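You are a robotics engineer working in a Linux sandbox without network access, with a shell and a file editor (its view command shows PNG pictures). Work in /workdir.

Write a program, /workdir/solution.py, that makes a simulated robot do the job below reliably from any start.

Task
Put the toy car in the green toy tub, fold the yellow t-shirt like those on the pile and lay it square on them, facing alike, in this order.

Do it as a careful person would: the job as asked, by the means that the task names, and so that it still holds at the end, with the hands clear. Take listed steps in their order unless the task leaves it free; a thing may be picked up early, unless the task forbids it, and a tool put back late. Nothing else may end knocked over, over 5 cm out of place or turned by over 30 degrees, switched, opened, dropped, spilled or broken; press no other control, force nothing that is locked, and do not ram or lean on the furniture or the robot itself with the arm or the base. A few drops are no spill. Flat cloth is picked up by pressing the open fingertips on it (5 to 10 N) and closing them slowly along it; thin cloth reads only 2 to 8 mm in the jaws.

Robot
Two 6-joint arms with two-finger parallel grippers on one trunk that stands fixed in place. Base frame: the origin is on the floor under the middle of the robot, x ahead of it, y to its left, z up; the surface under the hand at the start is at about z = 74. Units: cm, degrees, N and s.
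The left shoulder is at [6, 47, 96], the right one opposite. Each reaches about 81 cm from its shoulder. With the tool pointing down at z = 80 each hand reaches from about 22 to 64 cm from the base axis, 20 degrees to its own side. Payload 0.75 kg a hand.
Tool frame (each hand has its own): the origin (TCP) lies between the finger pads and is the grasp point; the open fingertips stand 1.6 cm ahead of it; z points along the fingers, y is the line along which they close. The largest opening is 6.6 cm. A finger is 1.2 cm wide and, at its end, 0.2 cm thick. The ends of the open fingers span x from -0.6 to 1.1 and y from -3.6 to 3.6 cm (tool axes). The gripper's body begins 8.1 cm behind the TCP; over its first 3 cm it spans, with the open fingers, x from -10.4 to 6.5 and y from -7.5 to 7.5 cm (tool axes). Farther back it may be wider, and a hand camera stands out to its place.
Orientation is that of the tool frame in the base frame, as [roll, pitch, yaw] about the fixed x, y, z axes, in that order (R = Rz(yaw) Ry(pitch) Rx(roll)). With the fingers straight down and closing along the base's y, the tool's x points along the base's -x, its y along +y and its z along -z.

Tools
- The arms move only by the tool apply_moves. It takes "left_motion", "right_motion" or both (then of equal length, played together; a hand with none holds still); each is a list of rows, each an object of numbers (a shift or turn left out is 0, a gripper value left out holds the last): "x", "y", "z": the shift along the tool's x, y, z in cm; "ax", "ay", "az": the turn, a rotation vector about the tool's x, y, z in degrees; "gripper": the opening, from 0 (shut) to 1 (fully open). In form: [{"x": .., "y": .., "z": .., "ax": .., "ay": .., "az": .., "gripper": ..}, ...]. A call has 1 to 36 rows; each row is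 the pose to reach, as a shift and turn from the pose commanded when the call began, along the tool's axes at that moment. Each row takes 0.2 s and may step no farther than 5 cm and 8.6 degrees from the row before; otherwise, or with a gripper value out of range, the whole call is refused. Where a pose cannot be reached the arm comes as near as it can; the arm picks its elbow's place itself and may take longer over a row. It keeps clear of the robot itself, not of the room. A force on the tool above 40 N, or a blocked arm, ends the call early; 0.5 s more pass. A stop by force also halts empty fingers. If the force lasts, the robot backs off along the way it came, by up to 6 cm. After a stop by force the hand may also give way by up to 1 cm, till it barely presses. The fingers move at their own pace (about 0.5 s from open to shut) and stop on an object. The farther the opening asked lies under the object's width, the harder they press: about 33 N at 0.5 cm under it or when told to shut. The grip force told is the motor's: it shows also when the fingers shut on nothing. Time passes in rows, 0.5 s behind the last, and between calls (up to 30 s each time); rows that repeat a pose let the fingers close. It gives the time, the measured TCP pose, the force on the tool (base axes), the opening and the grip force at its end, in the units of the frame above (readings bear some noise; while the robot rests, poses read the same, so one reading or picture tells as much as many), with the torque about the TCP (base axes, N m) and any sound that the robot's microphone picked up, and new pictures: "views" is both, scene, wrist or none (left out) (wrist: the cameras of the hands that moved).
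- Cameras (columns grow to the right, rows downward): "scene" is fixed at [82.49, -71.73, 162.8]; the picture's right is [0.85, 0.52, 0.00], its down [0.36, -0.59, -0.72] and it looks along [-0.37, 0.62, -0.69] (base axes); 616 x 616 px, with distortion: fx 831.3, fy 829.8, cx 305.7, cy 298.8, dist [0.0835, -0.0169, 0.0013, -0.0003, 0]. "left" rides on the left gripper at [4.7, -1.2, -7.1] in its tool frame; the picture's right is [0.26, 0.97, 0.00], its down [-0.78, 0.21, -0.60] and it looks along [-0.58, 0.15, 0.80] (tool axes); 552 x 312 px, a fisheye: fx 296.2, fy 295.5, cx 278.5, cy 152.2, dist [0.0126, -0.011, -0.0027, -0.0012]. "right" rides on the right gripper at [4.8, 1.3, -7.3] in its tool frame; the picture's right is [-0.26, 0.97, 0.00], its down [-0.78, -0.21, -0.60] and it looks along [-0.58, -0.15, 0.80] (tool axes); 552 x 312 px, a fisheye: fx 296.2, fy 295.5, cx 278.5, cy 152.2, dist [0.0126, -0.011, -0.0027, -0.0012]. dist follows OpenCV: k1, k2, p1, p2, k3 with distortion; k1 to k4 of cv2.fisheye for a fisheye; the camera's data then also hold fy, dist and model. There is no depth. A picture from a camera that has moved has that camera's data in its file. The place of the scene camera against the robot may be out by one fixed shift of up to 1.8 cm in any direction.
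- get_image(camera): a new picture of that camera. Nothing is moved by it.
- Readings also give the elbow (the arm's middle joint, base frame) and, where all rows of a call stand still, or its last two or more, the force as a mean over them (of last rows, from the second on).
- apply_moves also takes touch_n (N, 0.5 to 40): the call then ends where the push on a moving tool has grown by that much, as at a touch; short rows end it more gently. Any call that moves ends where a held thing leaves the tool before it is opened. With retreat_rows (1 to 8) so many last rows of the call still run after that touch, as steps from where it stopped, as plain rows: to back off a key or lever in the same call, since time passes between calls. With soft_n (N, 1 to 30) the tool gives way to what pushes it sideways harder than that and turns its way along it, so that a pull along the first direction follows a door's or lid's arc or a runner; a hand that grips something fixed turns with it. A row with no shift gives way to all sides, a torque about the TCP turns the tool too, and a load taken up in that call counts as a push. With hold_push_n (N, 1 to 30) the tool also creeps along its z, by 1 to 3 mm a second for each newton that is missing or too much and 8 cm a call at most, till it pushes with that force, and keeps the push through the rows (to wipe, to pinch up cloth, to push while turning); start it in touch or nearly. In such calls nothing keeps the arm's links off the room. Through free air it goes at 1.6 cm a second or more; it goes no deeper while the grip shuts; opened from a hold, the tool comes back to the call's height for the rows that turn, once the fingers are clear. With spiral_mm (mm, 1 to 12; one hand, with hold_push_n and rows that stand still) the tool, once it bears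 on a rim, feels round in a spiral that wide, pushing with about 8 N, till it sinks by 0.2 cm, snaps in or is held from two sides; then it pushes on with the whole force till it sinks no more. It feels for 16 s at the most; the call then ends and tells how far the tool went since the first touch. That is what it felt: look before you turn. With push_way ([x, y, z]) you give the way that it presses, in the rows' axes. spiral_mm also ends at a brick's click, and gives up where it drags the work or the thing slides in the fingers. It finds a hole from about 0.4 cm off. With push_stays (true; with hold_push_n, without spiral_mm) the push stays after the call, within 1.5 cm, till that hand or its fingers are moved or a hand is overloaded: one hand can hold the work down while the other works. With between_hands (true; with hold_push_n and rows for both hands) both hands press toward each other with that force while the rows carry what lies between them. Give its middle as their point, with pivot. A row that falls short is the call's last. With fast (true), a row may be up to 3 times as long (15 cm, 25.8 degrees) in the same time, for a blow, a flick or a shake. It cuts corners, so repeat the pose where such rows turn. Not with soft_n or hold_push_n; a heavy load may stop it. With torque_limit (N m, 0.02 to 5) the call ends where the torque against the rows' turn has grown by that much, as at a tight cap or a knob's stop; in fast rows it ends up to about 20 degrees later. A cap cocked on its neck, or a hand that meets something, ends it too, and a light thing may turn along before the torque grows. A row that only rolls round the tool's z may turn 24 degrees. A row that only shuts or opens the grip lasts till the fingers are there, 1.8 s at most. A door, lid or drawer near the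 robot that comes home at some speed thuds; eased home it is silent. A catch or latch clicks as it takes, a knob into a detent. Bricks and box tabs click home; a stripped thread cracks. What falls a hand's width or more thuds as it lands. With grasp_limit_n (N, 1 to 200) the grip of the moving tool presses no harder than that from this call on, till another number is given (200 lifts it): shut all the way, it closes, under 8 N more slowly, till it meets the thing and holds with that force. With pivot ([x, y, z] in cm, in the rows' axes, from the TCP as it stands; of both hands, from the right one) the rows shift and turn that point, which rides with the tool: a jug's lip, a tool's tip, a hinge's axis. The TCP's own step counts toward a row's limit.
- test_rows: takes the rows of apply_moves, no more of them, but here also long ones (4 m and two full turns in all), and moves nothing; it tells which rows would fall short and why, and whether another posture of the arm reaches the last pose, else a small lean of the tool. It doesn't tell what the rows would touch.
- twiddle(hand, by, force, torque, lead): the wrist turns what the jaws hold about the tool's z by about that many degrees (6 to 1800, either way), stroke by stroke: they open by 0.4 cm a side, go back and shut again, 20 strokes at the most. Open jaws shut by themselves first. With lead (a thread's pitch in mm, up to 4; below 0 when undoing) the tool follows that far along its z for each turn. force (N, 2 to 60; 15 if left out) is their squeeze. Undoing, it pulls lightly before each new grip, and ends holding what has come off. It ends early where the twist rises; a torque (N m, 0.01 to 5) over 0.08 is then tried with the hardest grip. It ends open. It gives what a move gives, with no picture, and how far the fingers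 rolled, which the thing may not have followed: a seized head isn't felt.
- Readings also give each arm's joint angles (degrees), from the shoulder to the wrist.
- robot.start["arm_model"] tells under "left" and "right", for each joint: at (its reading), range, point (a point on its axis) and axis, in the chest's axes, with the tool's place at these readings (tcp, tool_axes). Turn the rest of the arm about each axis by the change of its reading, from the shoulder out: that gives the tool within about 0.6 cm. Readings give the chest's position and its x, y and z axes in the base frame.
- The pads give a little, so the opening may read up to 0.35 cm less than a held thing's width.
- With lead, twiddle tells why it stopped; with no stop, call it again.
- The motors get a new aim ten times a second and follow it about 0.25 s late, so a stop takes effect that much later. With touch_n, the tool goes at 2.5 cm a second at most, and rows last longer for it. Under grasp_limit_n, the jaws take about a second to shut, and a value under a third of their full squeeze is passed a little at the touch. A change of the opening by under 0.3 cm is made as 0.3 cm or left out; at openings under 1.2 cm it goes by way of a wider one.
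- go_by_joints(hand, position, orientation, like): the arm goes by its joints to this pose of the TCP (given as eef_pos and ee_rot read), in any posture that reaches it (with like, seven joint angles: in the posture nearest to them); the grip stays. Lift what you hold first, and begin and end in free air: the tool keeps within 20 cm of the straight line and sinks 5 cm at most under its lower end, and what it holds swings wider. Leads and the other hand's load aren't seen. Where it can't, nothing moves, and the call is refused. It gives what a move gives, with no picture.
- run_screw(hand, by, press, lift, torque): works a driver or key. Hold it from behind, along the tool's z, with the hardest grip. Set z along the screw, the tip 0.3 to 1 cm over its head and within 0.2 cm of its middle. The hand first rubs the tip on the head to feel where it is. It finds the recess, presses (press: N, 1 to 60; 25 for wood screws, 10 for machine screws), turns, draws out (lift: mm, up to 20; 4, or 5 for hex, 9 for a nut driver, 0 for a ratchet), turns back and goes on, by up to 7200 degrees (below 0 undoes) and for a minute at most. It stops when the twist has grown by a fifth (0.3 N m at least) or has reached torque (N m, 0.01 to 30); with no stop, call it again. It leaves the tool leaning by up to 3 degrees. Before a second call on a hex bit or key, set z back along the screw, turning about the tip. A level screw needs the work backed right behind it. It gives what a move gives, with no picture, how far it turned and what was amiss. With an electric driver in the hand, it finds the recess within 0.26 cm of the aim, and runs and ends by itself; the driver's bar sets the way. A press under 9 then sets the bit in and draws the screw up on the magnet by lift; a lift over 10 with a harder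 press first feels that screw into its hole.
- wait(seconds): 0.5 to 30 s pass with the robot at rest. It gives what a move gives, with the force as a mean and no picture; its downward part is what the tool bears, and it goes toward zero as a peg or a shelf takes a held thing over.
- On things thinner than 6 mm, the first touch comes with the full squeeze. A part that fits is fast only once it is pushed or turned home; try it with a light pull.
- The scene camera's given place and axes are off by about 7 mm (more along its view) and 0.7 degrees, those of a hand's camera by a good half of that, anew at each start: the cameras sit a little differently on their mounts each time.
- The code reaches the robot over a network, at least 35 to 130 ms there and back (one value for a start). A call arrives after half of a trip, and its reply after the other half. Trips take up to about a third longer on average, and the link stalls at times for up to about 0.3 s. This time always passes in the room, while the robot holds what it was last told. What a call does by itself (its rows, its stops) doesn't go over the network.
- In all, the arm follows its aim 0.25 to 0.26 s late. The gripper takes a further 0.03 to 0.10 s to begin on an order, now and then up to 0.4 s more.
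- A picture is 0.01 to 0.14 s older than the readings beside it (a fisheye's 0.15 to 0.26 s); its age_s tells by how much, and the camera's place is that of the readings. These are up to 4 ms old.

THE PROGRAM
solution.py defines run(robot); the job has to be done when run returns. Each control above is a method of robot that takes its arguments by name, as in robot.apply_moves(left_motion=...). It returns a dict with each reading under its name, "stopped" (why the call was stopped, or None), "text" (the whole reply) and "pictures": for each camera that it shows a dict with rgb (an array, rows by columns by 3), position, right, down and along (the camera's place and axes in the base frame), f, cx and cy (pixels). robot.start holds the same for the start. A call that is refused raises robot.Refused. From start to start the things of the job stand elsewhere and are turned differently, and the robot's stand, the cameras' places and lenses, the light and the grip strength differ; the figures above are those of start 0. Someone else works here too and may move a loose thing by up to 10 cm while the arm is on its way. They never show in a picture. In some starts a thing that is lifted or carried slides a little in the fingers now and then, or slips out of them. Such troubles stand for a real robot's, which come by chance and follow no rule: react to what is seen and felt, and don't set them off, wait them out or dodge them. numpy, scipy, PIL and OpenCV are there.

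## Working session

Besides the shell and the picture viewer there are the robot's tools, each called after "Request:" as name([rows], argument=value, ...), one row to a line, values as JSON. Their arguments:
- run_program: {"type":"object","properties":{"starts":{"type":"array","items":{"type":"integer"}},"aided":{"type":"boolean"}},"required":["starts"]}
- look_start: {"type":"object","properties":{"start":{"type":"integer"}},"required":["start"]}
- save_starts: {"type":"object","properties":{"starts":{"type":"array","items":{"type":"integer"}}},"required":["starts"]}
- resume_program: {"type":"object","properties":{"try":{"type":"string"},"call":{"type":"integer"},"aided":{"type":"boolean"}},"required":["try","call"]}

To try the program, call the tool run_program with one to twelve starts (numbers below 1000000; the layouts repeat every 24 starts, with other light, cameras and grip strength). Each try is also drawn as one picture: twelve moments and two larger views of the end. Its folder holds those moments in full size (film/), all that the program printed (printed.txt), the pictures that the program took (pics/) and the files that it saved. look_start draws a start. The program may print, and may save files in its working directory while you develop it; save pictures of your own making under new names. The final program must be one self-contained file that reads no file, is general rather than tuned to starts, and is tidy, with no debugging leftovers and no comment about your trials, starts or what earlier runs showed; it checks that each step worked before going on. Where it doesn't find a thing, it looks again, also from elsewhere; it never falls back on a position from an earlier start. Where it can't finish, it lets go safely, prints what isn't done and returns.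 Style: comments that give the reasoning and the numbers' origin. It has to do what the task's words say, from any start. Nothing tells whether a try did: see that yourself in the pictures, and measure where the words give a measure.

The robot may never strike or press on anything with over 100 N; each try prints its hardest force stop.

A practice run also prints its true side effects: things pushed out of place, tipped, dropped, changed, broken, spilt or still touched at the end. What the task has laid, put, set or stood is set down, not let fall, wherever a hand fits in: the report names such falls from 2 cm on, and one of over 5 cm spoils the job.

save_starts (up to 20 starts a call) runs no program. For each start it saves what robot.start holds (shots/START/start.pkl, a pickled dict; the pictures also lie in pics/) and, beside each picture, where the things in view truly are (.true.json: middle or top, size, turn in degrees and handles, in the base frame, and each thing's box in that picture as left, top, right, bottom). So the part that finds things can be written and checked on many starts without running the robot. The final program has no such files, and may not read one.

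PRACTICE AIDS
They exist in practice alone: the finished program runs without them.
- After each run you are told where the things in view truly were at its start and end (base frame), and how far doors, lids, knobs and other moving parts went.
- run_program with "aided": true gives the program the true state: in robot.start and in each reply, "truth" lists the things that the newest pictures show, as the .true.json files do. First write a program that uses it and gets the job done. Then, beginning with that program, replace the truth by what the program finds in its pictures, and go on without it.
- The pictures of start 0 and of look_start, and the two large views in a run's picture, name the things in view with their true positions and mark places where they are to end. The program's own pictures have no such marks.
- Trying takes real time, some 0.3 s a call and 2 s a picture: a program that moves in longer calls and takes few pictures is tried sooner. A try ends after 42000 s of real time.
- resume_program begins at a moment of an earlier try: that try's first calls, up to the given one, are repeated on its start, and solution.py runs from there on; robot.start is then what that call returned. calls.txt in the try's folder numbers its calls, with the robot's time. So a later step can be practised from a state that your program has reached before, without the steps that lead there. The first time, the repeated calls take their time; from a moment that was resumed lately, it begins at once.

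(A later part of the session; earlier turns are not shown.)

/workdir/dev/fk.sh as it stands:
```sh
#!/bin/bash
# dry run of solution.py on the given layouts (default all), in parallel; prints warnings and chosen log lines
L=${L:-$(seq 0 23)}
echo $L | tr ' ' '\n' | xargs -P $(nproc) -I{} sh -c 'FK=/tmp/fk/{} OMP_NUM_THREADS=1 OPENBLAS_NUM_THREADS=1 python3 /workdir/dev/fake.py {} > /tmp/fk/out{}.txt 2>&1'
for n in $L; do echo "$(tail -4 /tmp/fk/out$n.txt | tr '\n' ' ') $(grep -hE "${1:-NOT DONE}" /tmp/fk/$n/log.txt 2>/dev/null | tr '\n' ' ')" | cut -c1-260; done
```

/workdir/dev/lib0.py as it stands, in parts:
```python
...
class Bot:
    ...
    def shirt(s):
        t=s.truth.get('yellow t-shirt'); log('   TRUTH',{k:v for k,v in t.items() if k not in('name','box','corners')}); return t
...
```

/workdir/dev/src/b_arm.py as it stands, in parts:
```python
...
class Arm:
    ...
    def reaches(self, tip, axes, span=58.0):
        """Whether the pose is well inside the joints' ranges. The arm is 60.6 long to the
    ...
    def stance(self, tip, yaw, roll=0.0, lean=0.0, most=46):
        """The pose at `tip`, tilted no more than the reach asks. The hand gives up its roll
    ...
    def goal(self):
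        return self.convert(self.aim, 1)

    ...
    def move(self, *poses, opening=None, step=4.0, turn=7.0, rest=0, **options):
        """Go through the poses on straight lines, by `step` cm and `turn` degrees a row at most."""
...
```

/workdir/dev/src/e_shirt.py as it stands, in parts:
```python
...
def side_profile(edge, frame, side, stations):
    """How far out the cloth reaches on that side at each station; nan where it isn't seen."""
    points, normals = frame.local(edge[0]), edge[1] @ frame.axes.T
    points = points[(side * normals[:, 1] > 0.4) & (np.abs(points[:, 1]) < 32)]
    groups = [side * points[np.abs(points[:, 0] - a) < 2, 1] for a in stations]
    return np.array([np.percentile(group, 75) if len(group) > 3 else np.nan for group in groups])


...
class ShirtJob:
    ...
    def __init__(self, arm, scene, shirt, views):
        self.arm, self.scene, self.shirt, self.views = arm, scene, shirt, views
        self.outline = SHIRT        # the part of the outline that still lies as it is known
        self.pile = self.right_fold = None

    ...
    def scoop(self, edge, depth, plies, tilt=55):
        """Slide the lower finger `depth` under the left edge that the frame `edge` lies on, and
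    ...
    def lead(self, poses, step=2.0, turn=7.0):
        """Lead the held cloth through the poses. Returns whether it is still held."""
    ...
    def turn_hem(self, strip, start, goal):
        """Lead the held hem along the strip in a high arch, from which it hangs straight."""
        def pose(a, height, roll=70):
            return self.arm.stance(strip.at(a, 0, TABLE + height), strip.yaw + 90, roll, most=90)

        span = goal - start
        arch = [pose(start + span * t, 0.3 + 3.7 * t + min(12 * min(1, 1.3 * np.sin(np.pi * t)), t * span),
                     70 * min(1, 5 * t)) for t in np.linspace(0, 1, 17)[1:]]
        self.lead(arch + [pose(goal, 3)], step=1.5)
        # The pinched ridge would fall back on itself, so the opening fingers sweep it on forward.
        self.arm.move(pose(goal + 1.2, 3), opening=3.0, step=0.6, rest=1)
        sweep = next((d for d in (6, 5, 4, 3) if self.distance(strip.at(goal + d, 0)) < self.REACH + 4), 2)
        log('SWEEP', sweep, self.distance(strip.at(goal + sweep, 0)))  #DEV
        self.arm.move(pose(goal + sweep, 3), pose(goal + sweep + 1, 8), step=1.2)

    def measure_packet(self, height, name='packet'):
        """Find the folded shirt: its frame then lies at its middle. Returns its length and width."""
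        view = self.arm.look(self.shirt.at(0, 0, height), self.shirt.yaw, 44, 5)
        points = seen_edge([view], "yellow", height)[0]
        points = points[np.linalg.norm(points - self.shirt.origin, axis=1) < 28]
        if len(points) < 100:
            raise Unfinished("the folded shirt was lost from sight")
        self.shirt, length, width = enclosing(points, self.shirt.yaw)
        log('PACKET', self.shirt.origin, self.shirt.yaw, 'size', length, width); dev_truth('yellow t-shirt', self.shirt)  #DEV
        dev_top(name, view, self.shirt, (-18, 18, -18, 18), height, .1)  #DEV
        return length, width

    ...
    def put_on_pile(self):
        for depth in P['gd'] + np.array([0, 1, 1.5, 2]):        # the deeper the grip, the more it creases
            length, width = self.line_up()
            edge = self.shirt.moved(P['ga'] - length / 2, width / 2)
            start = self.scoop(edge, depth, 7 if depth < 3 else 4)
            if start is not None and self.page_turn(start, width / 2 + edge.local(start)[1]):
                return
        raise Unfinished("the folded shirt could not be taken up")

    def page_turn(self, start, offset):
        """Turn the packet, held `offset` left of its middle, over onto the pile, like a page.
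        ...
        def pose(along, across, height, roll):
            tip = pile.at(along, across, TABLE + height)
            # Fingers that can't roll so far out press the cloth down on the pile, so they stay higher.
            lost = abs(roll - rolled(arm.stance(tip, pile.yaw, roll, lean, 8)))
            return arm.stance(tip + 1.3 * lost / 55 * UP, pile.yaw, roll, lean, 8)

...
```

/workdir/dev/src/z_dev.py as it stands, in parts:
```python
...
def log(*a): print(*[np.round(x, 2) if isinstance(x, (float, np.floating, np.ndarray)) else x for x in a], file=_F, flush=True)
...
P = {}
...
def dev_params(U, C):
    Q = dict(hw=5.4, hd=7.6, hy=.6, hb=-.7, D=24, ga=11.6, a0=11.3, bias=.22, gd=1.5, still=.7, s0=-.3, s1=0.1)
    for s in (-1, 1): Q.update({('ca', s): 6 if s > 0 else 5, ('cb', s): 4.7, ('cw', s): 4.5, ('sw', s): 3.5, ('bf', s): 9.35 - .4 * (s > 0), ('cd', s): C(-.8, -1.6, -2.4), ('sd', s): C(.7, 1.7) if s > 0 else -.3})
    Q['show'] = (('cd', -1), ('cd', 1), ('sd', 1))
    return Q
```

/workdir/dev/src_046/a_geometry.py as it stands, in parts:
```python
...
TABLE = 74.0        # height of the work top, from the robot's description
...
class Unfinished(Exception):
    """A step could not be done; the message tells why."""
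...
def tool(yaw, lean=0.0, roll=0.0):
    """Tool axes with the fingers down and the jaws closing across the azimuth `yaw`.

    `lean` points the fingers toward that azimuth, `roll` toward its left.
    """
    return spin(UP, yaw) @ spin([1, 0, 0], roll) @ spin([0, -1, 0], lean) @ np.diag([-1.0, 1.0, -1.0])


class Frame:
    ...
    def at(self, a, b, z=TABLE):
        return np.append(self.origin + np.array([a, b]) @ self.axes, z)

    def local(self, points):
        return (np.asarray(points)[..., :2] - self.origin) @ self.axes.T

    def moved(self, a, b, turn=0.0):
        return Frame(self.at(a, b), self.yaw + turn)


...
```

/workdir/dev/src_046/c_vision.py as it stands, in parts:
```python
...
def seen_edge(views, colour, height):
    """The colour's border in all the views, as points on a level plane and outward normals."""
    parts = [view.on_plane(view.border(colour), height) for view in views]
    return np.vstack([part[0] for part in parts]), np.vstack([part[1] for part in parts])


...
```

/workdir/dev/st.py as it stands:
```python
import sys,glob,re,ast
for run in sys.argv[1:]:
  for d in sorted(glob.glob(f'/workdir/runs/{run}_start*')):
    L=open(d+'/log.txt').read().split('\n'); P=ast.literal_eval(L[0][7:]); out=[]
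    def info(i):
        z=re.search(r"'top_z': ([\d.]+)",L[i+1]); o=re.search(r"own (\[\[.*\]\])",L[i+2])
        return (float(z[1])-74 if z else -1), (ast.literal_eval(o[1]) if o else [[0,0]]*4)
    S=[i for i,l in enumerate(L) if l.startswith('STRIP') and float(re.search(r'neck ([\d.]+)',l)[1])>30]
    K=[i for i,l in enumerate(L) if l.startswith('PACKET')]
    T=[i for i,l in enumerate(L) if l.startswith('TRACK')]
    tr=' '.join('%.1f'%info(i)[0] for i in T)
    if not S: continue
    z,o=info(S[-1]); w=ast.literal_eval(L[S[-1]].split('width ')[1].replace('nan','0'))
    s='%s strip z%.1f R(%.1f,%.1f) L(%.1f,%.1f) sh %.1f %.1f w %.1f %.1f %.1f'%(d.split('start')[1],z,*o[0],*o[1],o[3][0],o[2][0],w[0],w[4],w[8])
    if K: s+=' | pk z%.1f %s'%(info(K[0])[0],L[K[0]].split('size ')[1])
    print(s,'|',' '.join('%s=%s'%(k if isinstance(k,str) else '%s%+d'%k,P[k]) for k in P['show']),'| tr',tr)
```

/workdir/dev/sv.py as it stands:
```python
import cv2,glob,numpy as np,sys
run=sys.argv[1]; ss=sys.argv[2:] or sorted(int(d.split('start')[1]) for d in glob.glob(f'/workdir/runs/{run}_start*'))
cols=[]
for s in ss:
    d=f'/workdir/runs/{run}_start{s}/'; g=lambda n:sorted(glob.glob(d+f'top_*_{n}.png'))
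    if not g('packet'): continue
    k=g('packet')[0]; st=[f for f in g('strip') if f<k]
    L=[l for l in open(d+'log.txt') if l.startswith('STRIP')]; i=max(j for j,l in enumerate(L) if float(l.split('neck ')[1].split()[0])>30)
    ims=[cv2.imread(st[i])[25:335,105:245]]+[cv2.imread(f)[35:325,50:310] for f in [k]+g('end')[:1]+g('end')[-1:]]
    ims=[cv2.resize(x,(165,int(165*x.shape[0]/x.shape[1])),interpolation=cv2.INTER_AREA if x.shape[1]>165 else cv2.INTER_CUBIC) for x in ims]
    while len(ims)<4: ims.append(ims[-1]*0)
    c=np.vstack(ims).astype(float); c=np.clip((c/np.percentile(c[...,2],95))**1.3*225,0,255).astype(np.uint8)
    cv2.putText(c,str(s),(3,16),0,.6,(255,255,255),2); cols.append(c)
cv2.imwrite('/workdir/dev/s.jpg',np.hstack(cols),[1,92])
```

View /workdir/dev/s.jpg

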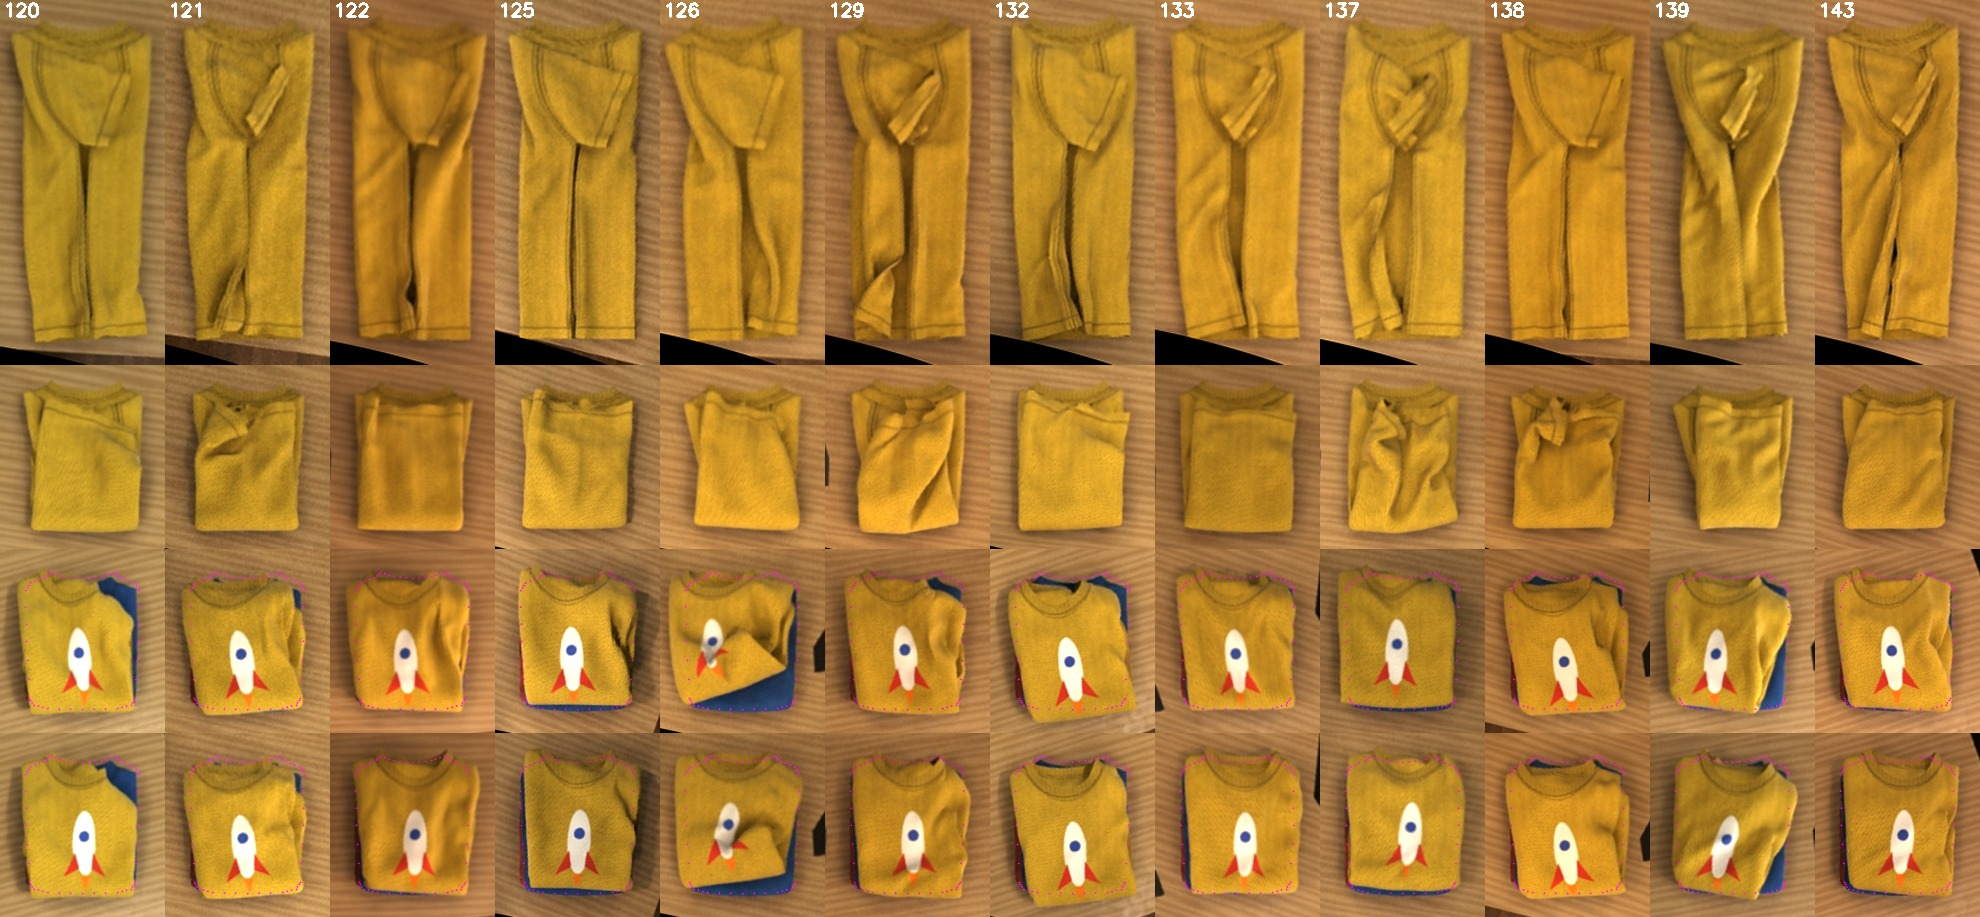

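```bash
cd /workdir && python3 - <<'EOF'
p='dev/src/e_shirt.py'; s=open(p).read()
s=s.replace("        self.lead(arch + [pose(goal, 3)], step=1.5)\n","""        log('ARCH', [(round(np.degrees(np.arctan2(-w[1][:, 2] @ strip.ahead, -w[1][2, 2]))), round(np.degrees(np.arcsin(-w[1][2, 0]))), round(np.degrees(np.arcsin(-w[1][:, 0] @ strip.ahead)))) for w in [self.arm.goal()] + arch[1::2]])  #DEV
        self.lead(arch + [pose(goal, 3)], step=1.5)
""")
open(p,'w').write(s)
EOF
python3 dev/build.py; L="0 1 2 5 9 12 17 18 19 23" dev/fk.sh 'ARCH' | cut -c1-250
```

```text
  !! reach right 205 [0] [ 59. -38.  77.] [ 57. -56.  88.  52.]   !! reach right 206 [0, 1, 2] [ 59. -38.  77.] [ 57. -56.  88.  52.] 0 t 251 stage 6  ARCH [(-5, 0, 0), (44, 0, 0), (54, 8, -1), (43, 11, -3), (32, 14, -5), (18, 16, -8), (8, 17, -10), 
1 t 267 stage 6  ARCH [(-5, 0, 0), (44, 0, 0), (49, 5, -1), (37, 7, -2), (23, 8, -4), (11, 9, -5), (1, 9, -6), (-7, 9, -7), (-17, 8, -8)] 
2 t 266 stage 6  ARCH [(-5, 0, 0), (44, 0, 0), (57, 6, -1), (46, 9, -2), (38, 11, -3), (25, 14, -6), (13, 15, -8), (5, 15, -9), (-5, 14, -11)] 
5 t 269 stage 6  ARCH [(-5, 0, 0), (44, 0, 0), (47, 5, -1), (35, 6, -2), (21, 7, -3), (9, 8, -4), (-1, 8, -5), (-9, 7, -6), (-18, 7, -6)] 
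9 t 251 stage 6  ARCH [(-5, 0, 0), (44, 0, 0), (59, 5, -1), (49, 10, -2), (41, 12, -3), (28, 15, -6), (16, 16, -8), (8, 16, -10), (-2, 16, -12)] 
  !! reach right 239 [14] [ 50. -30.  84.] [35. 32. 11. 19.] 12 t 283 stage 6  ARCH [(-5, 0, 0), (44, 0, 0), (57, 8, -1), (46, 13, -3), (35, 17, -5), (22, 20, -9), (13, 20, -12), (3, 20, -14), (-6, 20, -16)] 
17 t 265 stage 6  ARCH [(-5, 0, 0), (44, 0, 0), (49, 5, -1), (37, 7, -2), (25, 8, -3), (11, 9, -5), (1, 9, -7), (-7, 9, -7), (-17, 9, -8)] 
18 t 269 stage 6  ARCH [(-5, 0, 0), (44, 0, 0), (54, 7, -1), (42, 10, -3), (33, 12, -4), (19, 14, -7), (9, 15, -9), (-1, 15, -11), (-9, 14, -12)] 
19 t 278 stage 6  ARCH [(-5, 0, 0), (44, 0, 0), (51, 7, -1), (42, 9, -2), (30, 11, -4), (17, 13, -7), (7, 13, -8), (-1, 13, -9), (-12, 12, -11)] 
23 t 266 stage 6  ARCH [(-5, 0, 0), (44, 0, 0), (57, 6, -1), (46, 10, -2), (39, 11, -3), (25, 14, -6), (14, 15, -8), (4, 15, -10), (-5, 15, -11)] 
```

```bash
cd /workdir && python3 - <<'EOF'
p='dev/src/e_shirt.py'; s=open(p).read()
s=s.replace('''        def pose(a, height, roll=70):
            return self.arm.stance(strip.at(a, 0, TABLE + height), strip.yaw + 90, roll, most=90)
''','''        def pose(a, height, most=70):
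            """The fingers point back along the trailing cloth as far as the reach allows. They turn
            about the hem's own line alone: any twist flips one of its corners over."""
            tip = strip.at(a, 0, TABLE + height)
            turns = (tool(strip.yaw + 90, 0, roll) for roll in range(most, -62, -2))
            return next(((tip, axes) for axes in turns if self.arm.reaches(tip, axes)), None)
''')
s=s.replace('''                     70 * min(1, 5 * t)) for t in np.linspace(0, 1, 17)[1:]]
''','''                     int(70 * min(1, 5 * t))) for t in np.linspace(0, 1, 17)[1:]]
        arch = [step for step in arch + [pose(goal, 3)] if step]
''')
s=s.replace("self.lead(arch + [pose(goal, 3)], step=1.5)","self.lead(arch, step=1.5)")
old=s[s.index("        self.arm.move(pose(goal + 1.2, 3)"):s.index("    def measure_packet")]
new='''        self.arm.move(pose(goal + 1.2, 3) or arch[-1], opening=3.0, step=0.6, rest=1)
        sweep = [pose(goal + a, height) for a, height in ((3, 3), (4.5, 3), (6, 3), (7, 8))]
        log('SWEEP', [bool(x) for x in sweep], len(arch))  #DEV
        self.arm.move(*[step for step in sweep if step], step=1.2)

'''
s=s.replace(old,new)
s=s.replace('''        points = seen_edge([view], "yellow", height)[0]
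        points = points[np.linalg.norm(points - self.shirt.origin, axis=1) < 28]
''','''        self.edge = seen_edge([view], "yellow", height)
        points = self.edge[0][np.linalg.norm(self.edge[0] - self.shirt.origin, axis=1) < 28]
''')
s=s.replace("self.pile = self.right_fold = None","self.pile = self.target = self.right_fold = self.edge = None")
old=s[s.index("            edge = self.shirt.moved(P['ga']"):s.index("        raise Unfinished(\"the folded shirt could not be taken up\")")]
new='''            along = P['ga'] - length / 2
            out = np.nanmin([width / 2, *side_profile(self.edge, self.shirt, 1, [along])])
            log('OUT', out, width / 2)  #DEV
            start = self.scoop(self.shirt.moved(along, out), depth, 7 if depth < 3 else 4)
            if start is not None and self.page_turn(start, self.shirt.local(start)[1]):
                return
'''
s=s.replace(old,new)
open(p,'w').write(s)
p='dev/src/z_dev.py'; s=open(p).read()
s=s.replace("hy=.6, hb=-.7","hy=0, hb=0").replace("('cd', s): C(-.8, -1.6, -2.4), ('sd', s): C(.7, 1.7) if s > 0 else -.3","('cd', s): C(-.4, -1.2), ('sd', s): C(-.3, .4) if s > 0 else -.3")
open(p,'w').write(s)
EOF
python3 dev/build.py; dev/fk.sh 'ARCH|SWEEP|NOT DONE' | sed 's/, 0, 0)/)/g; s/!! reach right[^!]*\]//' | cut -c1-200
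```

```text
     !! reach right 206 [0, 1, 2] [ 59. -38.  77.] [ 57. -55.  89.  52.] 0 t 250 stage 6  ARCH [(-5), (43), (52), (40), (26), (14), (2), (-6), (-14, 0,
1 t 267 stage 6  ARCH [(-5), (43), (48), (36), (22), (10), (0), (-8), (-18)] SWEEP [True, True, True, True] 17 
2 t 266 stage 6  ARCH [(-5), (43), (56), (44), (36), (22), (10), (2), (-8)] SWEEP [True, True, True, True] 17 
3 t 275 stage 6  ARCH [(-5), (43), (56), (44), (34), (20), (10), (0), (-8)] SWEEP [True, True, True, True] 17 
4 t 273 stage 6  ARCH [(-5), (43), (52), (40), (30), (16), (4), (-4), (-12)] SWEEP [True, True, True, True] 17 
5 t 269 stage 6  ARCH [(-5), (43), (46), (34), (20), (8), (-2), (-10), (-20)] SWEEP [True, True, True, True] 17 
6 t 268 stage 6  ARCH [(-5), (43), (46), (34), (20), (8), (-4), (-12), (-20)] SWEEP [True, True, True, True] 17 
7 t 262 stage 6  ARCH [(-5), (43), (46), (34), (20), (8), (-2), (-10), (-20)] SWEEP [True, True, True, True] 17 
8 t 266 stage 6  ARCH [(-5), (43), (56), (44), (34), (20), (8), (0), (-8)] SWEEP [True, True, True, True] 17 
9 t 251 stage 6  ARCH [(-5), (43), (58), (46), (38), (24), (12), (2), (-6)] SWEEP [True, True, True, True] 17 
10 t 269 stage 6  ARCH [(-5), (43), (44), (30), (18), (6), (-4), (-14), (-22)] SWEEP [True, True, True, True] 17 
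11 t 270 stage 6  ARCH [(-5), (43), (60), (48), (40), (28), (16), (6), (-2)] SWEEP [True, True, True, True] 17 
   17 
13 t 267 stage 6  ARCH [(-5), (43), (56), (44), (34), (20), (8), (0), (-8)] SWEEP [True, True, True, True] 17 
14 t 274 stage 6  ARCH [(-5), (43), (46), (36), (20), (8), (-2), (-10), (-20)] SWEEP [True, True, True, True] 17 
15 t 264 stage 6  ARCH [(-5), (43), (52), (40), (30), (16), (4), (-4), (-12)] SWEEP [True, True, True, True] 17 
16 t 263 stage 6  ARCH [(-5), (43), (58), (46), (38), (26), (14), (6), (-4)] SWEEP [True, True, True, True] 17 
17 t 265 stage 6  ARCH [(-5), (43), (48), (36), (22), (10), (0), (-8), (-18)] SWEEP [True, True, True, True] 17 
18 t 269 stage 6  ARCH [(-5), (43), (52), (40), (30), (16), (4), (-4), (-12)] SWEEP [True, True, True, True] 17 
19 t 278 stage 6  ARCH [(-5), (43), (52), (40), (28), (14), (2), (-6), (-14)] SWEEP [True, True, True, True] 17 
20 t 264 stage 6  ARCH [(-5), (43), (46), (32), (20), (6), (-4), (-12), (-22)] SWEEP [True, True, True, True] 17 
21 t 282 stage 6  ARCH [(-5), (43), (54), (42), (28), (16), (4), (-4), (-14)] SWEEP [True, True, True, True] 17 
22 t 260 stage 6  ARCH [(-5), (43), (52), (40), (26), (14), (2), (-6), (-14)] SWEEP [True, True, True, True] 17 
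23 t 266 stage 6  ARCH [(-5), (43), (56), (44), (34), (20), (10), (0), (-8)] SWEEP [True, True, True, True] 17 
```

Request:
run_program(starts=[144,145,147,150,153,156,161,162,163,164,165,167], aided=true)

```text
start 144: the program ran to its end; ended at 323 s after 175 calls; force stops 0; side effects: none; picture: runs/058_start144/film.png
truly, at the start (base frame, cm): toy car middle [36.4, 4.7, 76.2], turned 9.0 degrees; toy tub top [56.8, 14.3, 74.4], turned -116.0 degrees; yellow t-shirt middle [53.1, -23.9, 74.2], its own corners (two of the hem, then the upper outer ends) [[32.2, -43.3, 74.2], [28.1, -10.2, 74.2], [61.4, 2.6, 74.3], [67.6, -47.5, 74.3]], the middle of its top edge [73.2, -21.4, 74.2], 100% lying open; green toy tub middle [56.8, 14.3, 76.2], turned -116.0 degrees
truly, at the end (base frame, cm): toy car middle [56.7, 14.6, 76.6], turned 65.0 degrees; toy tub top [56.8, 14.3, 74.4], turned -116.0 degrees; yellow t-shirt middle [46.2, -66.4, 79.6], its own corners (two of the hem, then the upper outer ends) [[56.7, -67.2, 79.1], [50.2, -68.3, 79.0], [51.6, -61.4, 79.5], [51.1, -71.0, 79.6]], the middle of its top edge [56.7, -71.6, 78.3], 25% lying open; folded blue t-shirt middle [47.9, -66.8, 77.1], turned -109.0 degrees; folded red t-shirt middle [48.8, -66.5, 75.0], turned -111.0 degrees; green toy tub middle [56.8, 14.3, 76.2], turned -116.0 degrees

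start 145: the program ran to its end; ended at 322 s after 165 calls; force stops 0; side effects: none; picture: runs/058_start145/film.png
truly, at the start (base frame, cm): toy car middle [44.7, 14.8, 76.2], turned -85.0 degrees; toy tub top [65.0, 18.6, 74.4], turned -72.0 degrees; yellow t-shirt middle [57.1, -18.2, 74.2], its own corners (two of the hem, then the upper outer ends) [[36.2, -37.6, 74.2], [32.1, -4.5, 74.2], [65.4, 8.2, 74.3], [71.6, -41.9, 74.3]], the middle of its top edge [77.2, -15.8, 74.2], 100% lying open
truly, at the end (base frame, cm): toy car middle [64.1, 18.3, 76.6], turned -70.0 degrees; toy tub top [64.7, 18.7, 74.4], turned -70.0 degrees; yellow t-shirt middle [51.8, -60.5, 79.6], its own corners (two of the hem, then the upper outer ends) [[61.0, -59.2, 79.0], [60.5, -63.7, 78.6], [56.5, -55.6, 79.4], [57.9, -62.3, 80.7]], the middle of its top edge [62.6, -59.2, 78.3], 25% lying open; folded blue t-shirt middle [52.0, -59.9, 77.1], turned -82.0 degrees; folded red t-shirt middle [53.2, -58.8, 75.0], turned -84.0 degrees; green toy tub middle [64.7, 18.7, 76.2], turned -70.0 degrees

start 147: the program ran to its end; ended at 327 s after 165 calls; force stops 1, the hardest at 47 N; side effects: none; picture: runs/058_start147/film.png
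truly, at the start (base frame, cm): toy car middle [22.9, -3.1, 76.2], turned -28.0 degrees; toy tub top [43.2, 8.4, 74.4], turned -88.0 degrees; yellow t-shirt middle [48.1, -23.9, 74.2], its own corners (two of the hem, then the upper outer ends) [[27.2, -43.3, 74.2], [23.1, -10.2, 74.2], [56.4, 2.5, 74.3], [62.6, -47.6, 74.3]], the middle of its top edge [68.2, -21.5, 74.2], 100% lying open; green toy tub middle [43.2, 8.4, 76.2], turned -88.0 degrees; folded blue t-shirt middle [44.7, -66.3, 77.1], turned -72.0 degrees; folded red t-shirt middle [45.7, -65.2, 75.0], turned -75.0 degrees
truly, at the end (base frame, cm): toy car middle [42.9, 8.5, 76.6], turned -90.0 degrees; toy tub top [43.2, 8.4, 74.4], turned -88.0 degrees; yellow t-shirt middle [43.5, -67.0, 79.7], its own corners (two of the hem, then the upper outer ends) [[46.8, -62.3, 79.5], [45.1, -67.0, 78.8], [48.8, -61.6, 79.2], [50.6, -67.6, 80.4]], the middle of its top edge [54.6, -63.1, 79.0], 27% lying open; folded blue t-shirt middle [44.7, -66.3, 77.1], turned -72.0 degrees; folded red t-shirt middle [45.7, -65.2, 75.0], turned -75.0 degrees; green toy tub middle [43.2, 8.4, 76.2], turned -88.0 degrees

start 150: the program ran to its end; ended at 283 s after 148 calls; force stops 0; side effects: none; picture: runs/058_start150/film.png
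truly, at the start (base frame, cm): toy car middle [37.2, 13.2, 76.2], turned 60.0 degrees; toy tub top [49.0, -1.8, 74.4], turned -93.0 degrees; yellow t-shirt middle [58.8, -28.1, 74.2], its own corners (two of the hem, then the upper outer ends) [[37.8, -47.4, 74.2], [33.8, -14.4, 74.2], [67.2, -1.7, 74.3], [73.2, -51.8, 74.3]], the middle of its top edge [78.9, -25.7, 74.2], 100% lying open; green toy tub middle [49.0, -1.8, 76.2], turned -93.0 degrees
truly, at the end (base frame, cm): toy car middle [48.8, -1.9, 76.6], turned 88.0 degrees; toy tub top [48.9, -1.8, 74.4], turned -92.0 degrees; yellow t-shirt middle [50.4, -72.6, 79.6], its own corners (two of the hem, then the upper outer ends) [[58.5, -69.7, 79.2], [59.5, -73.7, 78.7], [55.3, -67.0, 79.3], [56.3, -74.8, 79.6]], the middle of its top edge [61.9, -71.5, 78.3], 27% lying open

start 153: the program ran to its end; ended at 286 s after 148 calls; force stops 0; side effects: none; picture: runs/058_start153/film.png
truly, at the start (base frame, cm): toy car middle [38.5, 17.3, 76.2], turned -74.0 degrees; toy tub top [56.8, 15.8, 74.4], turned -86.0 degrees; yellow t-shirt middle [50.2, -24.7, 74.2], its own corners (two of the hem, then the upper outer ends) [[29.1, -43.9, 74.2], [25.3, -10.8, 74.2], [58.8, 1.6, 74.3], [64.4, -48.5, 74.3]], the middle of its top edge [70.4, -22.5, 74.2], 100% lying open; green toy tub middle [56.8, 15.8, 76.2], turned -86.0 degrees
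truly, at the end (base frame, cm): toy car middle [56.4, 15.6, 76.6], turned -88.0 degrees; toy tub top [56.8, 15.8, 74.4], turned -86.0 degrees; yellow t-shirt middle [41.8, -60.4, 79.7], its own corners (two of the hem, then the upper outer ends) [[50.8, -61.6, 79.0], [47.5, -63.3, 78.3], [47.4, -54.7, 78.9], [46.0, -65.8, 81.9]], the middle of its top edge [51.9, -62.2, 78.7], 25% lying open; folded blue t-shirt middle [43.1, -59.9, 77.1], turned -103.0 degrees; folded red t-shirt middle [44.0, -60.0, 75.0], turned -105.0 degrees; green toy tub middle [56.8, 15.8, 76.2], turned -86.0 degrees

start 156: the program ran to its end; ended at 303 s after 163 calls; force stops 0; side effects: none; picture: runs/058_start156/film.png
truly, at the start (base frame, cm): toy car middle [36.8, 17.9, 76.2], turned -102.0 degrees; toy tub top [49.9, 28.8, 74.4], turned -71.0 degrees; yellow t-shirt middle [48.1, -13.9, 74.2], its own corners (two of the hem, then the upper outer ends) [[27.2, -33.3, 74.2], [23.1, -0.2, 74.2], [56.4, 12.5, 74.3], [62.6, -37.6, 74.3]], the middle of its top edge [68.2, -11.5, 74.2], 100% lying open; green toy tub middle [49.9, 28.8, 76.2], turned -71.0 degrees; folded blue t-shirt middle [40.0, -51.6, 77.1], turned -111.0 degrees; folded red t-shirt middle [40.9, -51.2, 75.0], turned -114.0 degrees
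truly, at the end (base frame, cm): toy car middle [50.1, 28.3, 76.6], turned -69.0 degrees; toy tub top [49.9, 28.8, 74.4], turned -71.0 degrees; yellow t-shirt middle [37.9, -50.6, 79.7], its own corners (two of the hem, then the upper outer ends) [[44.3, -53.7, 79.1], [46.1, -54.5, 79.0], [42.9, -47.5, 79.7], [42.7, -55.0, 80.2]], the middle of its top edge [49.0, -52.7, 78.3], 25% lying open; folded blue t-shirt middle [39.8, -52.4, 77.1], turned -105.0 degrees; folded red t-shirt middle [40.9, -51.2, 75.0], turned -114.0 degrees; green toy tub middle [49.9, 28.8, 76.2], turned -71.0 degrees

start 161: the program ran to its end; ended at 279 s after 148 calls; force stops 0; side effects: none; picture: runs/058_start161/film.png
truly, at the start (base frame, cm): toy car middle [36.5, 15.7, 76.2], turned 119.0 degrees; toy tub top [49.0, 10.8, 74.4], turned -87.0 degrees; yellow t-shirt middle [55.7, -24.0, 74.2], its own corners (two of the hem, then the upper outer ends) [[36.0, -44.6, 74.2], [29.9, -11.9, 74.2], [62.3, 2.9, 74.3], [71.7, -46.7, 74.3]], the middle of its top edge [75.6, -20.2, 74.2], 100% lying open; green toy tub middle [49.0, 10.8, 76.2], turned -87.0 degrees
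truly, at the end (base frame, cm): toy car middle [48.9, 10.3, 76.6], turned 92.0 degrees; toy tub top [49.0, 10.8, 74.4], turned -87.0 degrees; yellow t-shirt middle [51.6, -63.9, 79.7], its own corners (two of the hem, then the upper outer ends) [[60.8, -65.2, 78.8], [57.9, -68.7, 79.5], [56.6, -59.1, 79.3], [57.3, -68.2, 80.4]], the middle of its top edge [63.1, -62.1, 78.3], 26% lying open; green toy tub middle [49.0, 10.8, 76.2], turned -87.0 degrees; folded blue t-shirt middle [52.7, -63.4, 77.1], turned -83.0 degrees; folded red t-shirt middle [53.9, -62.5, 75.0], turned -86.0 degrees

start 162: the program ran to its end; ended at 313 s after 155 calls; force stops 0; side effects: none; picture: runs/058_start162/film.png
truly, at the start (base frame, cm): toy car middle [37.7, 12.3, 76.2], turned -46.0 degrees; toy tub top [61.2, 23.3, 74.4], turned -62.0 degrees; yellow t-shirt middle [53.1, -18.9, 74.2], its own corners (two of the hem, then the upper outer ends) [[32.2, -38.3, 74.2], [28.1, -5.2, 74.2], [61.4, 7.5, 74.3], [67.6, -42.6, 74.3]], the middle of its top edge [73.2, -16.5, 74.2], 100% lying open; green toy tub middle [61.2, 23.3, 76.2], turned -62.0 degrees
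truly, at the end (base frame, cm): toy car middle [61.2, 22.8, 76.6], turned 118.0 degrees; toy tub top [61.2, 23.3, 74.4], turned -62.0 degrees; yellow t-shirt middle [41.6, -59.9, 79.5], its own corners (two of the hem, then the upper outer ends) [[47.7, -55.9, 79.3], [48.9, -58.7, 79.1], [44.6, -54.3, 79.6], [48.6, -59.4, 80.2]], the middle of its top edge [52.4, -57.1, 78.6], 27% lying open; folded blue t-shirt middle [42.7, -60.8, 77.1], turned -75.0 degrees; folded red t-shirt middle [43.4, -58.9, 75.0], turned -79.0 degrees; green toy tub middle [61.2, 23.3, 76.2], turned -62.0 degrees

start 163: the program ran to its end; ended at 287 s after 153 calls; force stops 0; side effects: none; picture: runs/058_start163/film.png
truly, at the start (base frame, cm): toy car middle [33.2, 13.9, 76.2], turned 155.0 degrees; toy tub top [56.4, 13.8, 74.4], turned -86.0 degrees; yellow t-shirt middle [54.5, -22.8, 74.2], its own corners (two of the hem, then the upper outer ends) [[33.4, -42.0, 74.2], [29.6, -8.9, 74.2], [63.1, 3.5, 74.3], [68.7, -46.6, 74.3]], the middle of its top edge [74.7, -20.6, 74.2], 100% lying open; green toy tub middle [56.4, 13.8, 76.2], turned -86.0 degrees
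truly, at the end (base frame, cm): toy car middle [55.7, 13.9, 76.6], turned 95.0 degrees; toy tub top [56.4, 13.8, 74.4], turned -86.0 degrees; yellow t-shirt middle [44.4, -66.6, 79.7], its own corners (two of the hem, then the upper outer ends) [[52.5, -65.3, 78.5], [46.5, -67.4, 79.1], [50.1, -62.8, 80.5], [49.0, -72.6, 80.6]], the middle of its top edge [54.8, -69.2, 78.4], 25% lying open; folded blue t-shirt middle [45.2, -66.8, 77.1], turned -104.0 degrees; folded red t-shirt middle [46.2, -66.8, 75.0], turned -106.0 degrees; green toy tub middle [56.4, 13.8, 76.2], turned -86.0 degrees

start 164: the program ran to its end; ended at 287 s after 159 calls; force stops 0; side effects: none; picture: runs/058_start164/film.png
truly, at the start (base frame, cm): toy car middle [41.7, 21.5, 76.2], turned -153.0 degrees; toy tub top [59.1, 24.5, 74.4], turned -94.0 degrees; yellow t-shirt middle [58.1, -18.9, 74.2], its own corners (two of the hem, then the upper outer ends) [[37.2, -38.3, 74.2], [33.1, -5.2, 74.2], [66.4, 7.6, 74.3], [72.6, -42.5, 74.3]], the middle of its top edge [78.2, -16.4, 74.2], 100% lying open; green toy tub middle [59.1, 24.5, 76.2], turned -94.0 degrees
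truly, at the end (base frame, cm): toy car middle [58.5, 24.4, 76.6], turned -94.0 degrees; toy tub top [59.1, 24.5, 74.4], turned -94.0 degrees; yellow t-shirt middle [47.3, -54.4, 79.6], its own corners (two of the hem, then the upper outer ends) [[57.0, -54.0, 78.8], [51.1, -55.7, 79.0], [51.1, -48.6, 79.0], [53.4, -57.9, 79.6]], the middle of its top edge [58.8, -52.9, 78.4], 27% lying open; folded blue t-shirt middle [48.8, -54.5, 77.1], turned -88.0 degrees; folded red t-shirt middle [49.8, -54.1, 75.0], turned -91.0 degrees; green toy tub middle [59.1, 24.5, 76.2], turned -94.0 degrees

start 165: the program ran to its end; ended at 334 s after 173 calls; force stops 0; side effects: none; picture: runs/058_start165/film.png
truly, at the start (base frame, cm): toy car middle [33.4, 9.0, 76.2], turned 15.0 degrees; toy tub top [48.9, 27.4, 74.4], turned -120.0 degrees; yellow t-shirt middle [48.1, -13.9, 74.2], its own corners (two of the hem, then the upper outer ends) [[27.2, -33.3, 74.2], [23.1, -0.2, 74.2], [56.4, 12.5, 74.3], [62.6, -37.6, 74.3]], the middle of its top edge [68.2, -11.5, 74.2], 100% lying open; green toy tub middle [48.9, 27.4, 76.2], turned -120.0 degrees
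truly, at the end (base frame, cm): toy car middle [48.8, 27.5, 76.6], turned 59.0 degrees; toy tub top [48.9, 27.4, 74.4], turned -120.0 degrees; yellow t-shirt middle [41.4, -54.5, 79.4], its own corners (two of the hem, then the upper outer ends) [[49.3, -49.1, 79.3], [49.3, -53.4, 79.3], [43.4, -47.7, 79.1], [48.1, -52.3, 80.1]], the middle of its top edge [51.7, -49.9, 78.3], 28% lying open; folded blue t-shirt middle [42.4, -55.0, 77.1], turned -71.0 degrees; green toy tub middle [48.9, 27.4, 76.2], turned -120.0 degrees; folded red t-shirt middle [43.3, -54.0, 75.0], turned -74.0 degrees

start 167: the program ran to its end; ended at 317 s after 162 calls; force stops 0; side effects: none; picture: runs/058_start167/film.png
truly, at the start (base frame, cm): toy car middle [34.0, 2.9, 76.2], turned 119.0 degrees; toy tub top [49.0, 14.5, 74.4], turned -65.0 degrees; yellow t-shirt middle [47.6, -24.0, 74.2], its own corners (two of the hem, then the upper outer ends) [[27.6, -44.3, 74.2], [22.0, -11.5, 74.2], [54.6, 2.9, 74.3], [63.2, -46.9, 74.3]], the middle of its top edge [67.6, -20.5, 74.2], 100% lying open; green toy tub middle [49.0, 14.5, 76.2], turned -65.0 degrees
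truly, at the end (base frame, cm): toy car middle [49.4, 14.0, 76.6], turned -65.0 degrees; toy tub top [49.0, 14.5, 74.4], turned -65.0 degrees; yellow t-shirt middle [40.6, -67.8, 79.7], its own corners (two of the hem, then the upper outer ends) [[48.2, -72.1, 78.7], [43.0, -73.7, 79.2], [47.9, -64.0, 79.7], [43.5, -74.2, 79.9]], the middle of its top edge [50.9, -73.5, 78.3], 25% lying open; green toy tub middle [49.0, 14.5, 76.2], turned -65.0 degrees; folded blue t-shirt middle [42.2, -67.8, 77.1], turned -111.0 degrees; folded red t-shirt middle [43.1, -67.5, 75.0], turned -113.0 degrees
```

```bash
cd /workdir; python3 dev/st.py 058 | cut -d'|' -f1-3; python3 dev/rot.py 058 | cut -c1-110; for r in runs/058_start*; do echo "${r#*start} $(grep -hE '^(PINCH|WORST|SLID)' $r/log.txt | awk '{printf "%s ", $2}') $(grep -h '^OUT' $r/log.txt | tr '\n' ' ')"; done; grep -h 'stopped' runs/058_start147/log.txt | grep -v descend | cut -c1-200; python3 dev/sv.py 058
```

```text
144 strip z3.5 R(0.7,0.2) L(0.8,0.9) sh 36.4 33.2 w 15.1 16.5 16.7 | pk z5.0 22.57 16.95 | cd-1=-1.2 cd+1=-1.2 sd+1=-0.3 
145 strip z4.8 R(0.5,-0.1) L(1.4,0.9) sh 36.6 35.4 w 15.1 16.5 16.6 | pk z4.2 22.78 16.74 | cd-1=-1.2 cd+1=-0.4 sd+1=0.4 
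147 strip z3.5 R(0.5,-2.4) L(0.6,4.1) sh 35.3 35.6 w 15.4 17.0 17.4 | pk z4.7 24.28 18.44 | cd-1=-1.2 cd+1=-1.2 sd+1=0.4 
150 strip z3.5 R(0.8,-3.3) L(-0.1,-0.9) sh 34.7 34.3 w 14.4 16.2 16.8 | pk z4.5 22.75 17.15 | cd-1=-0.4 cd+1=-1.2 sd+1=0.4 
153 strip z3.1 R(0.5,0.5) L(0.0,0.5) sh 35.3 34.4 w 16.0 16.4 16.3 | pk z4.7 22.7 16.91 | cd-1=-1.2 cd+1=-1.2 sd+1=0.4 
156 strip z3.2 R(2.1,1.6) L(0.5,0.7) sh 36.0 35.3 w 14.0 16.2 16.3 | pk z4.4 22.19 17.28 | cd-1=-0.4 cd+1=-1.2 sd+1=0.4 
161 strip z4.4 R(1.0,1.2) L(-0.5,2.8) sh 35.4 34.5 w 14.8 15.7 15.2 | pk z4.8 22.84 16.09 | cd-1=-1.2 cd+1=-1.2 sd+1=-0.3 
162 strip z3.3 R(1.5,-1.2) L(1.8,-0.2) sh 36.1 33.7 w 14.6 17.4 18.6 | pk z4.4 23.97 18.47 | cd-1=-1.2 cd+1=-0.4 sd+1=0.4 
163 strip z3.4 R(1.8,-1.4) L(0.9,2.1) sh 35.2 33.4 w 14.1 16.8 17.8 | pk z5.8 24.12 18.04 | cd-1=-0.4 cd+1=-0.4 sd+1=0.4 
164 strip z3.2 R(1.3,0.9) L(-0.5,2.1) sh 35.8 33.8 w 14.3 15.7 16.6 | pk z4.2 22.98 17.54 | cd-1=-0.4 cd+1=-1.2 sd+1=0.4 
165 strip z3.1 R(1.2,-1.0) L(2.5,0.1) sh 36.5 34.5 w 15.3 17.2 18.3 | pk z3.7 22.84 18.16 | cd-1=-1.2 cd+1=-0.4 sd+1=0.4 
167 strip z4.4 R(-0.0,1.8) L(-0.2,5.8) sh 34.7 33.9 w 14.3 15.0 16.2 | pk z4.6 22.91 16.88 | cd-1=-1.2 cd+1=-1.2 sd+1=-0.3 
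058_156 L12 yaw -20(+1) D24 ln  1.0 pk 22.7 17.4|res -0.6  0.8 rot  8.5 21.9 17.5 z82.6|blue  0.1 -0.8   6|n3 
058_167 L23 yaw -19(+2) D24 ln  2.5 pk 23.6 17.0|res  0.0  0.7 rot  0.0 22.7 18.0 z83.9|blue  0.0  0.0   0|n2 
058_144 L0  yaw -19(+0) D24 ln  1.0 pk 22.7 16.8|res -0.1  0.5 rot  0.0 22.3 17.2 z82.5|blue  0.0  0.0   0|n3 
058_163 L19 yaw -13(+1) D24 ln  2.0 pk 24.6 18.2|res  0.6  0.7 rot -3.0 22.5 18.6 z83.2|blue  0.0  0.0   0|n2 
058_153 L9  yaw -12(+1) D24 ln  2.0 pk 23.2 17.0|res  0.0 -1.2 rot  0.5 21.6 18.7 z83.0|blue  0.0  0.0   0|n2 
058_164 L20 yaw   3(+1) D24 ln -0.0 pk 23.2 17.5|res  0.1  0.8 rot  2.0 21.8 19.2 z83.8|blue  0.0  0.0   0|n2 
058_161 L17 yaw   8(+1) D24 ln -0.0 pk 23.4 16.1|res  0.2  0.3 rot  2.0 21.8 19.0 z82.7|blue  0.0  0.0   0|n2 
058_150 L6  yaw   8(+1) D24 ln -1.5 pk 23.1 17.2|res -0.2  0.4 rot -0.5 22.1 19.0 z82.3|blue  0.2 -1.0   4|n2 
058_145 L1  yaw   9(+1) D24 ln -0.5 pk 23.0 16.7|res  0.7 -0.1 rot -3.5 20.9 18.2 z82.6|blue  0.0  0.0   0|n3 
058_162 L18 yaw  15(+2) D24 ln -0.0 pk 24.6 18.4|res -0.1  1.2 rot  4.0 21.5 18.6 z83.1|blue  0.1 -0.7   2|n2 
058_147 L3  yaw  19(+1) D24 ln  1.0 pk 24.8 18.7|res  0.4 -0.1 rot  5.5 23.4 19.1 z82.6|blue  0.0  0.0   0|n2 
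058_165 L21 yaw  19(+0) D24 ln -1.0 pk 23.4 18.1|res  0.4  0.9 rot  4.0 21.9 19.4 z82.0|blue  0.0  0.0   0|n3 
144 0.33 0.33 0.31 0.33 0.68 -2.01 0.44 0.88 1.43  OUT 8.45 8.49 OUT 8.03 8.38 
145 0.32 0.35 0.28 0.32 0.45 -1.75 0.63 1.5  OUT 8.32 8.36 
147 0.34 0.38 0.34 0.34 0.23 0.3 -1.24 0.65 2.16  OUT 9.0 9.34 
150 0.34 0.32 0.32 0.32 0.63 -1.86 0.67 1.17  OUT 8.23 8.6 
153 0.31 0.35 0.31 0.35 0.51 -2.19 0.7 1.71  OUT 8.07 8.48 
156 0.31 0.31 0.31 0.31 0.51 -1.97 0.82 2.19  OUT 7.54 8.7 
161 0.32 0.36 0.29 0.36 0.5 -0.19 0.76 0.72  OUT 7.5 8.07 
162 0.29 0.32 0.29 0.32 0.63 1.85 0.53 1.64  OUT 8.98 9.21 
163 0.3 0.33 0.3 0.33 0.41 -1.52 0.74 1.45  OUT 7.92 9.12 
164 0.31 0.31 0.31 0.32 0.48 -2.14 0.64 1.42  OUT 7.48 8.76 
165 0.34 0.34 0.31 0.34 0.53 -1.99 0.62 2.37  OUT 8.97 9.07 
167 0.32 0.35 0.29 0.54 0.54 -2.03 0.61 2.09  OUT 8.08 8.48 
100 pinch<fold_hem r 198.9 [ 27.8 -24.6  73.6] err [-0.5 -0.5  0.6] F [2.4, 1.9, 0.3] op 2.51 0.2 stopped in row 1 (right hand): the force on the tool passed its limit at 47 N (t 
```

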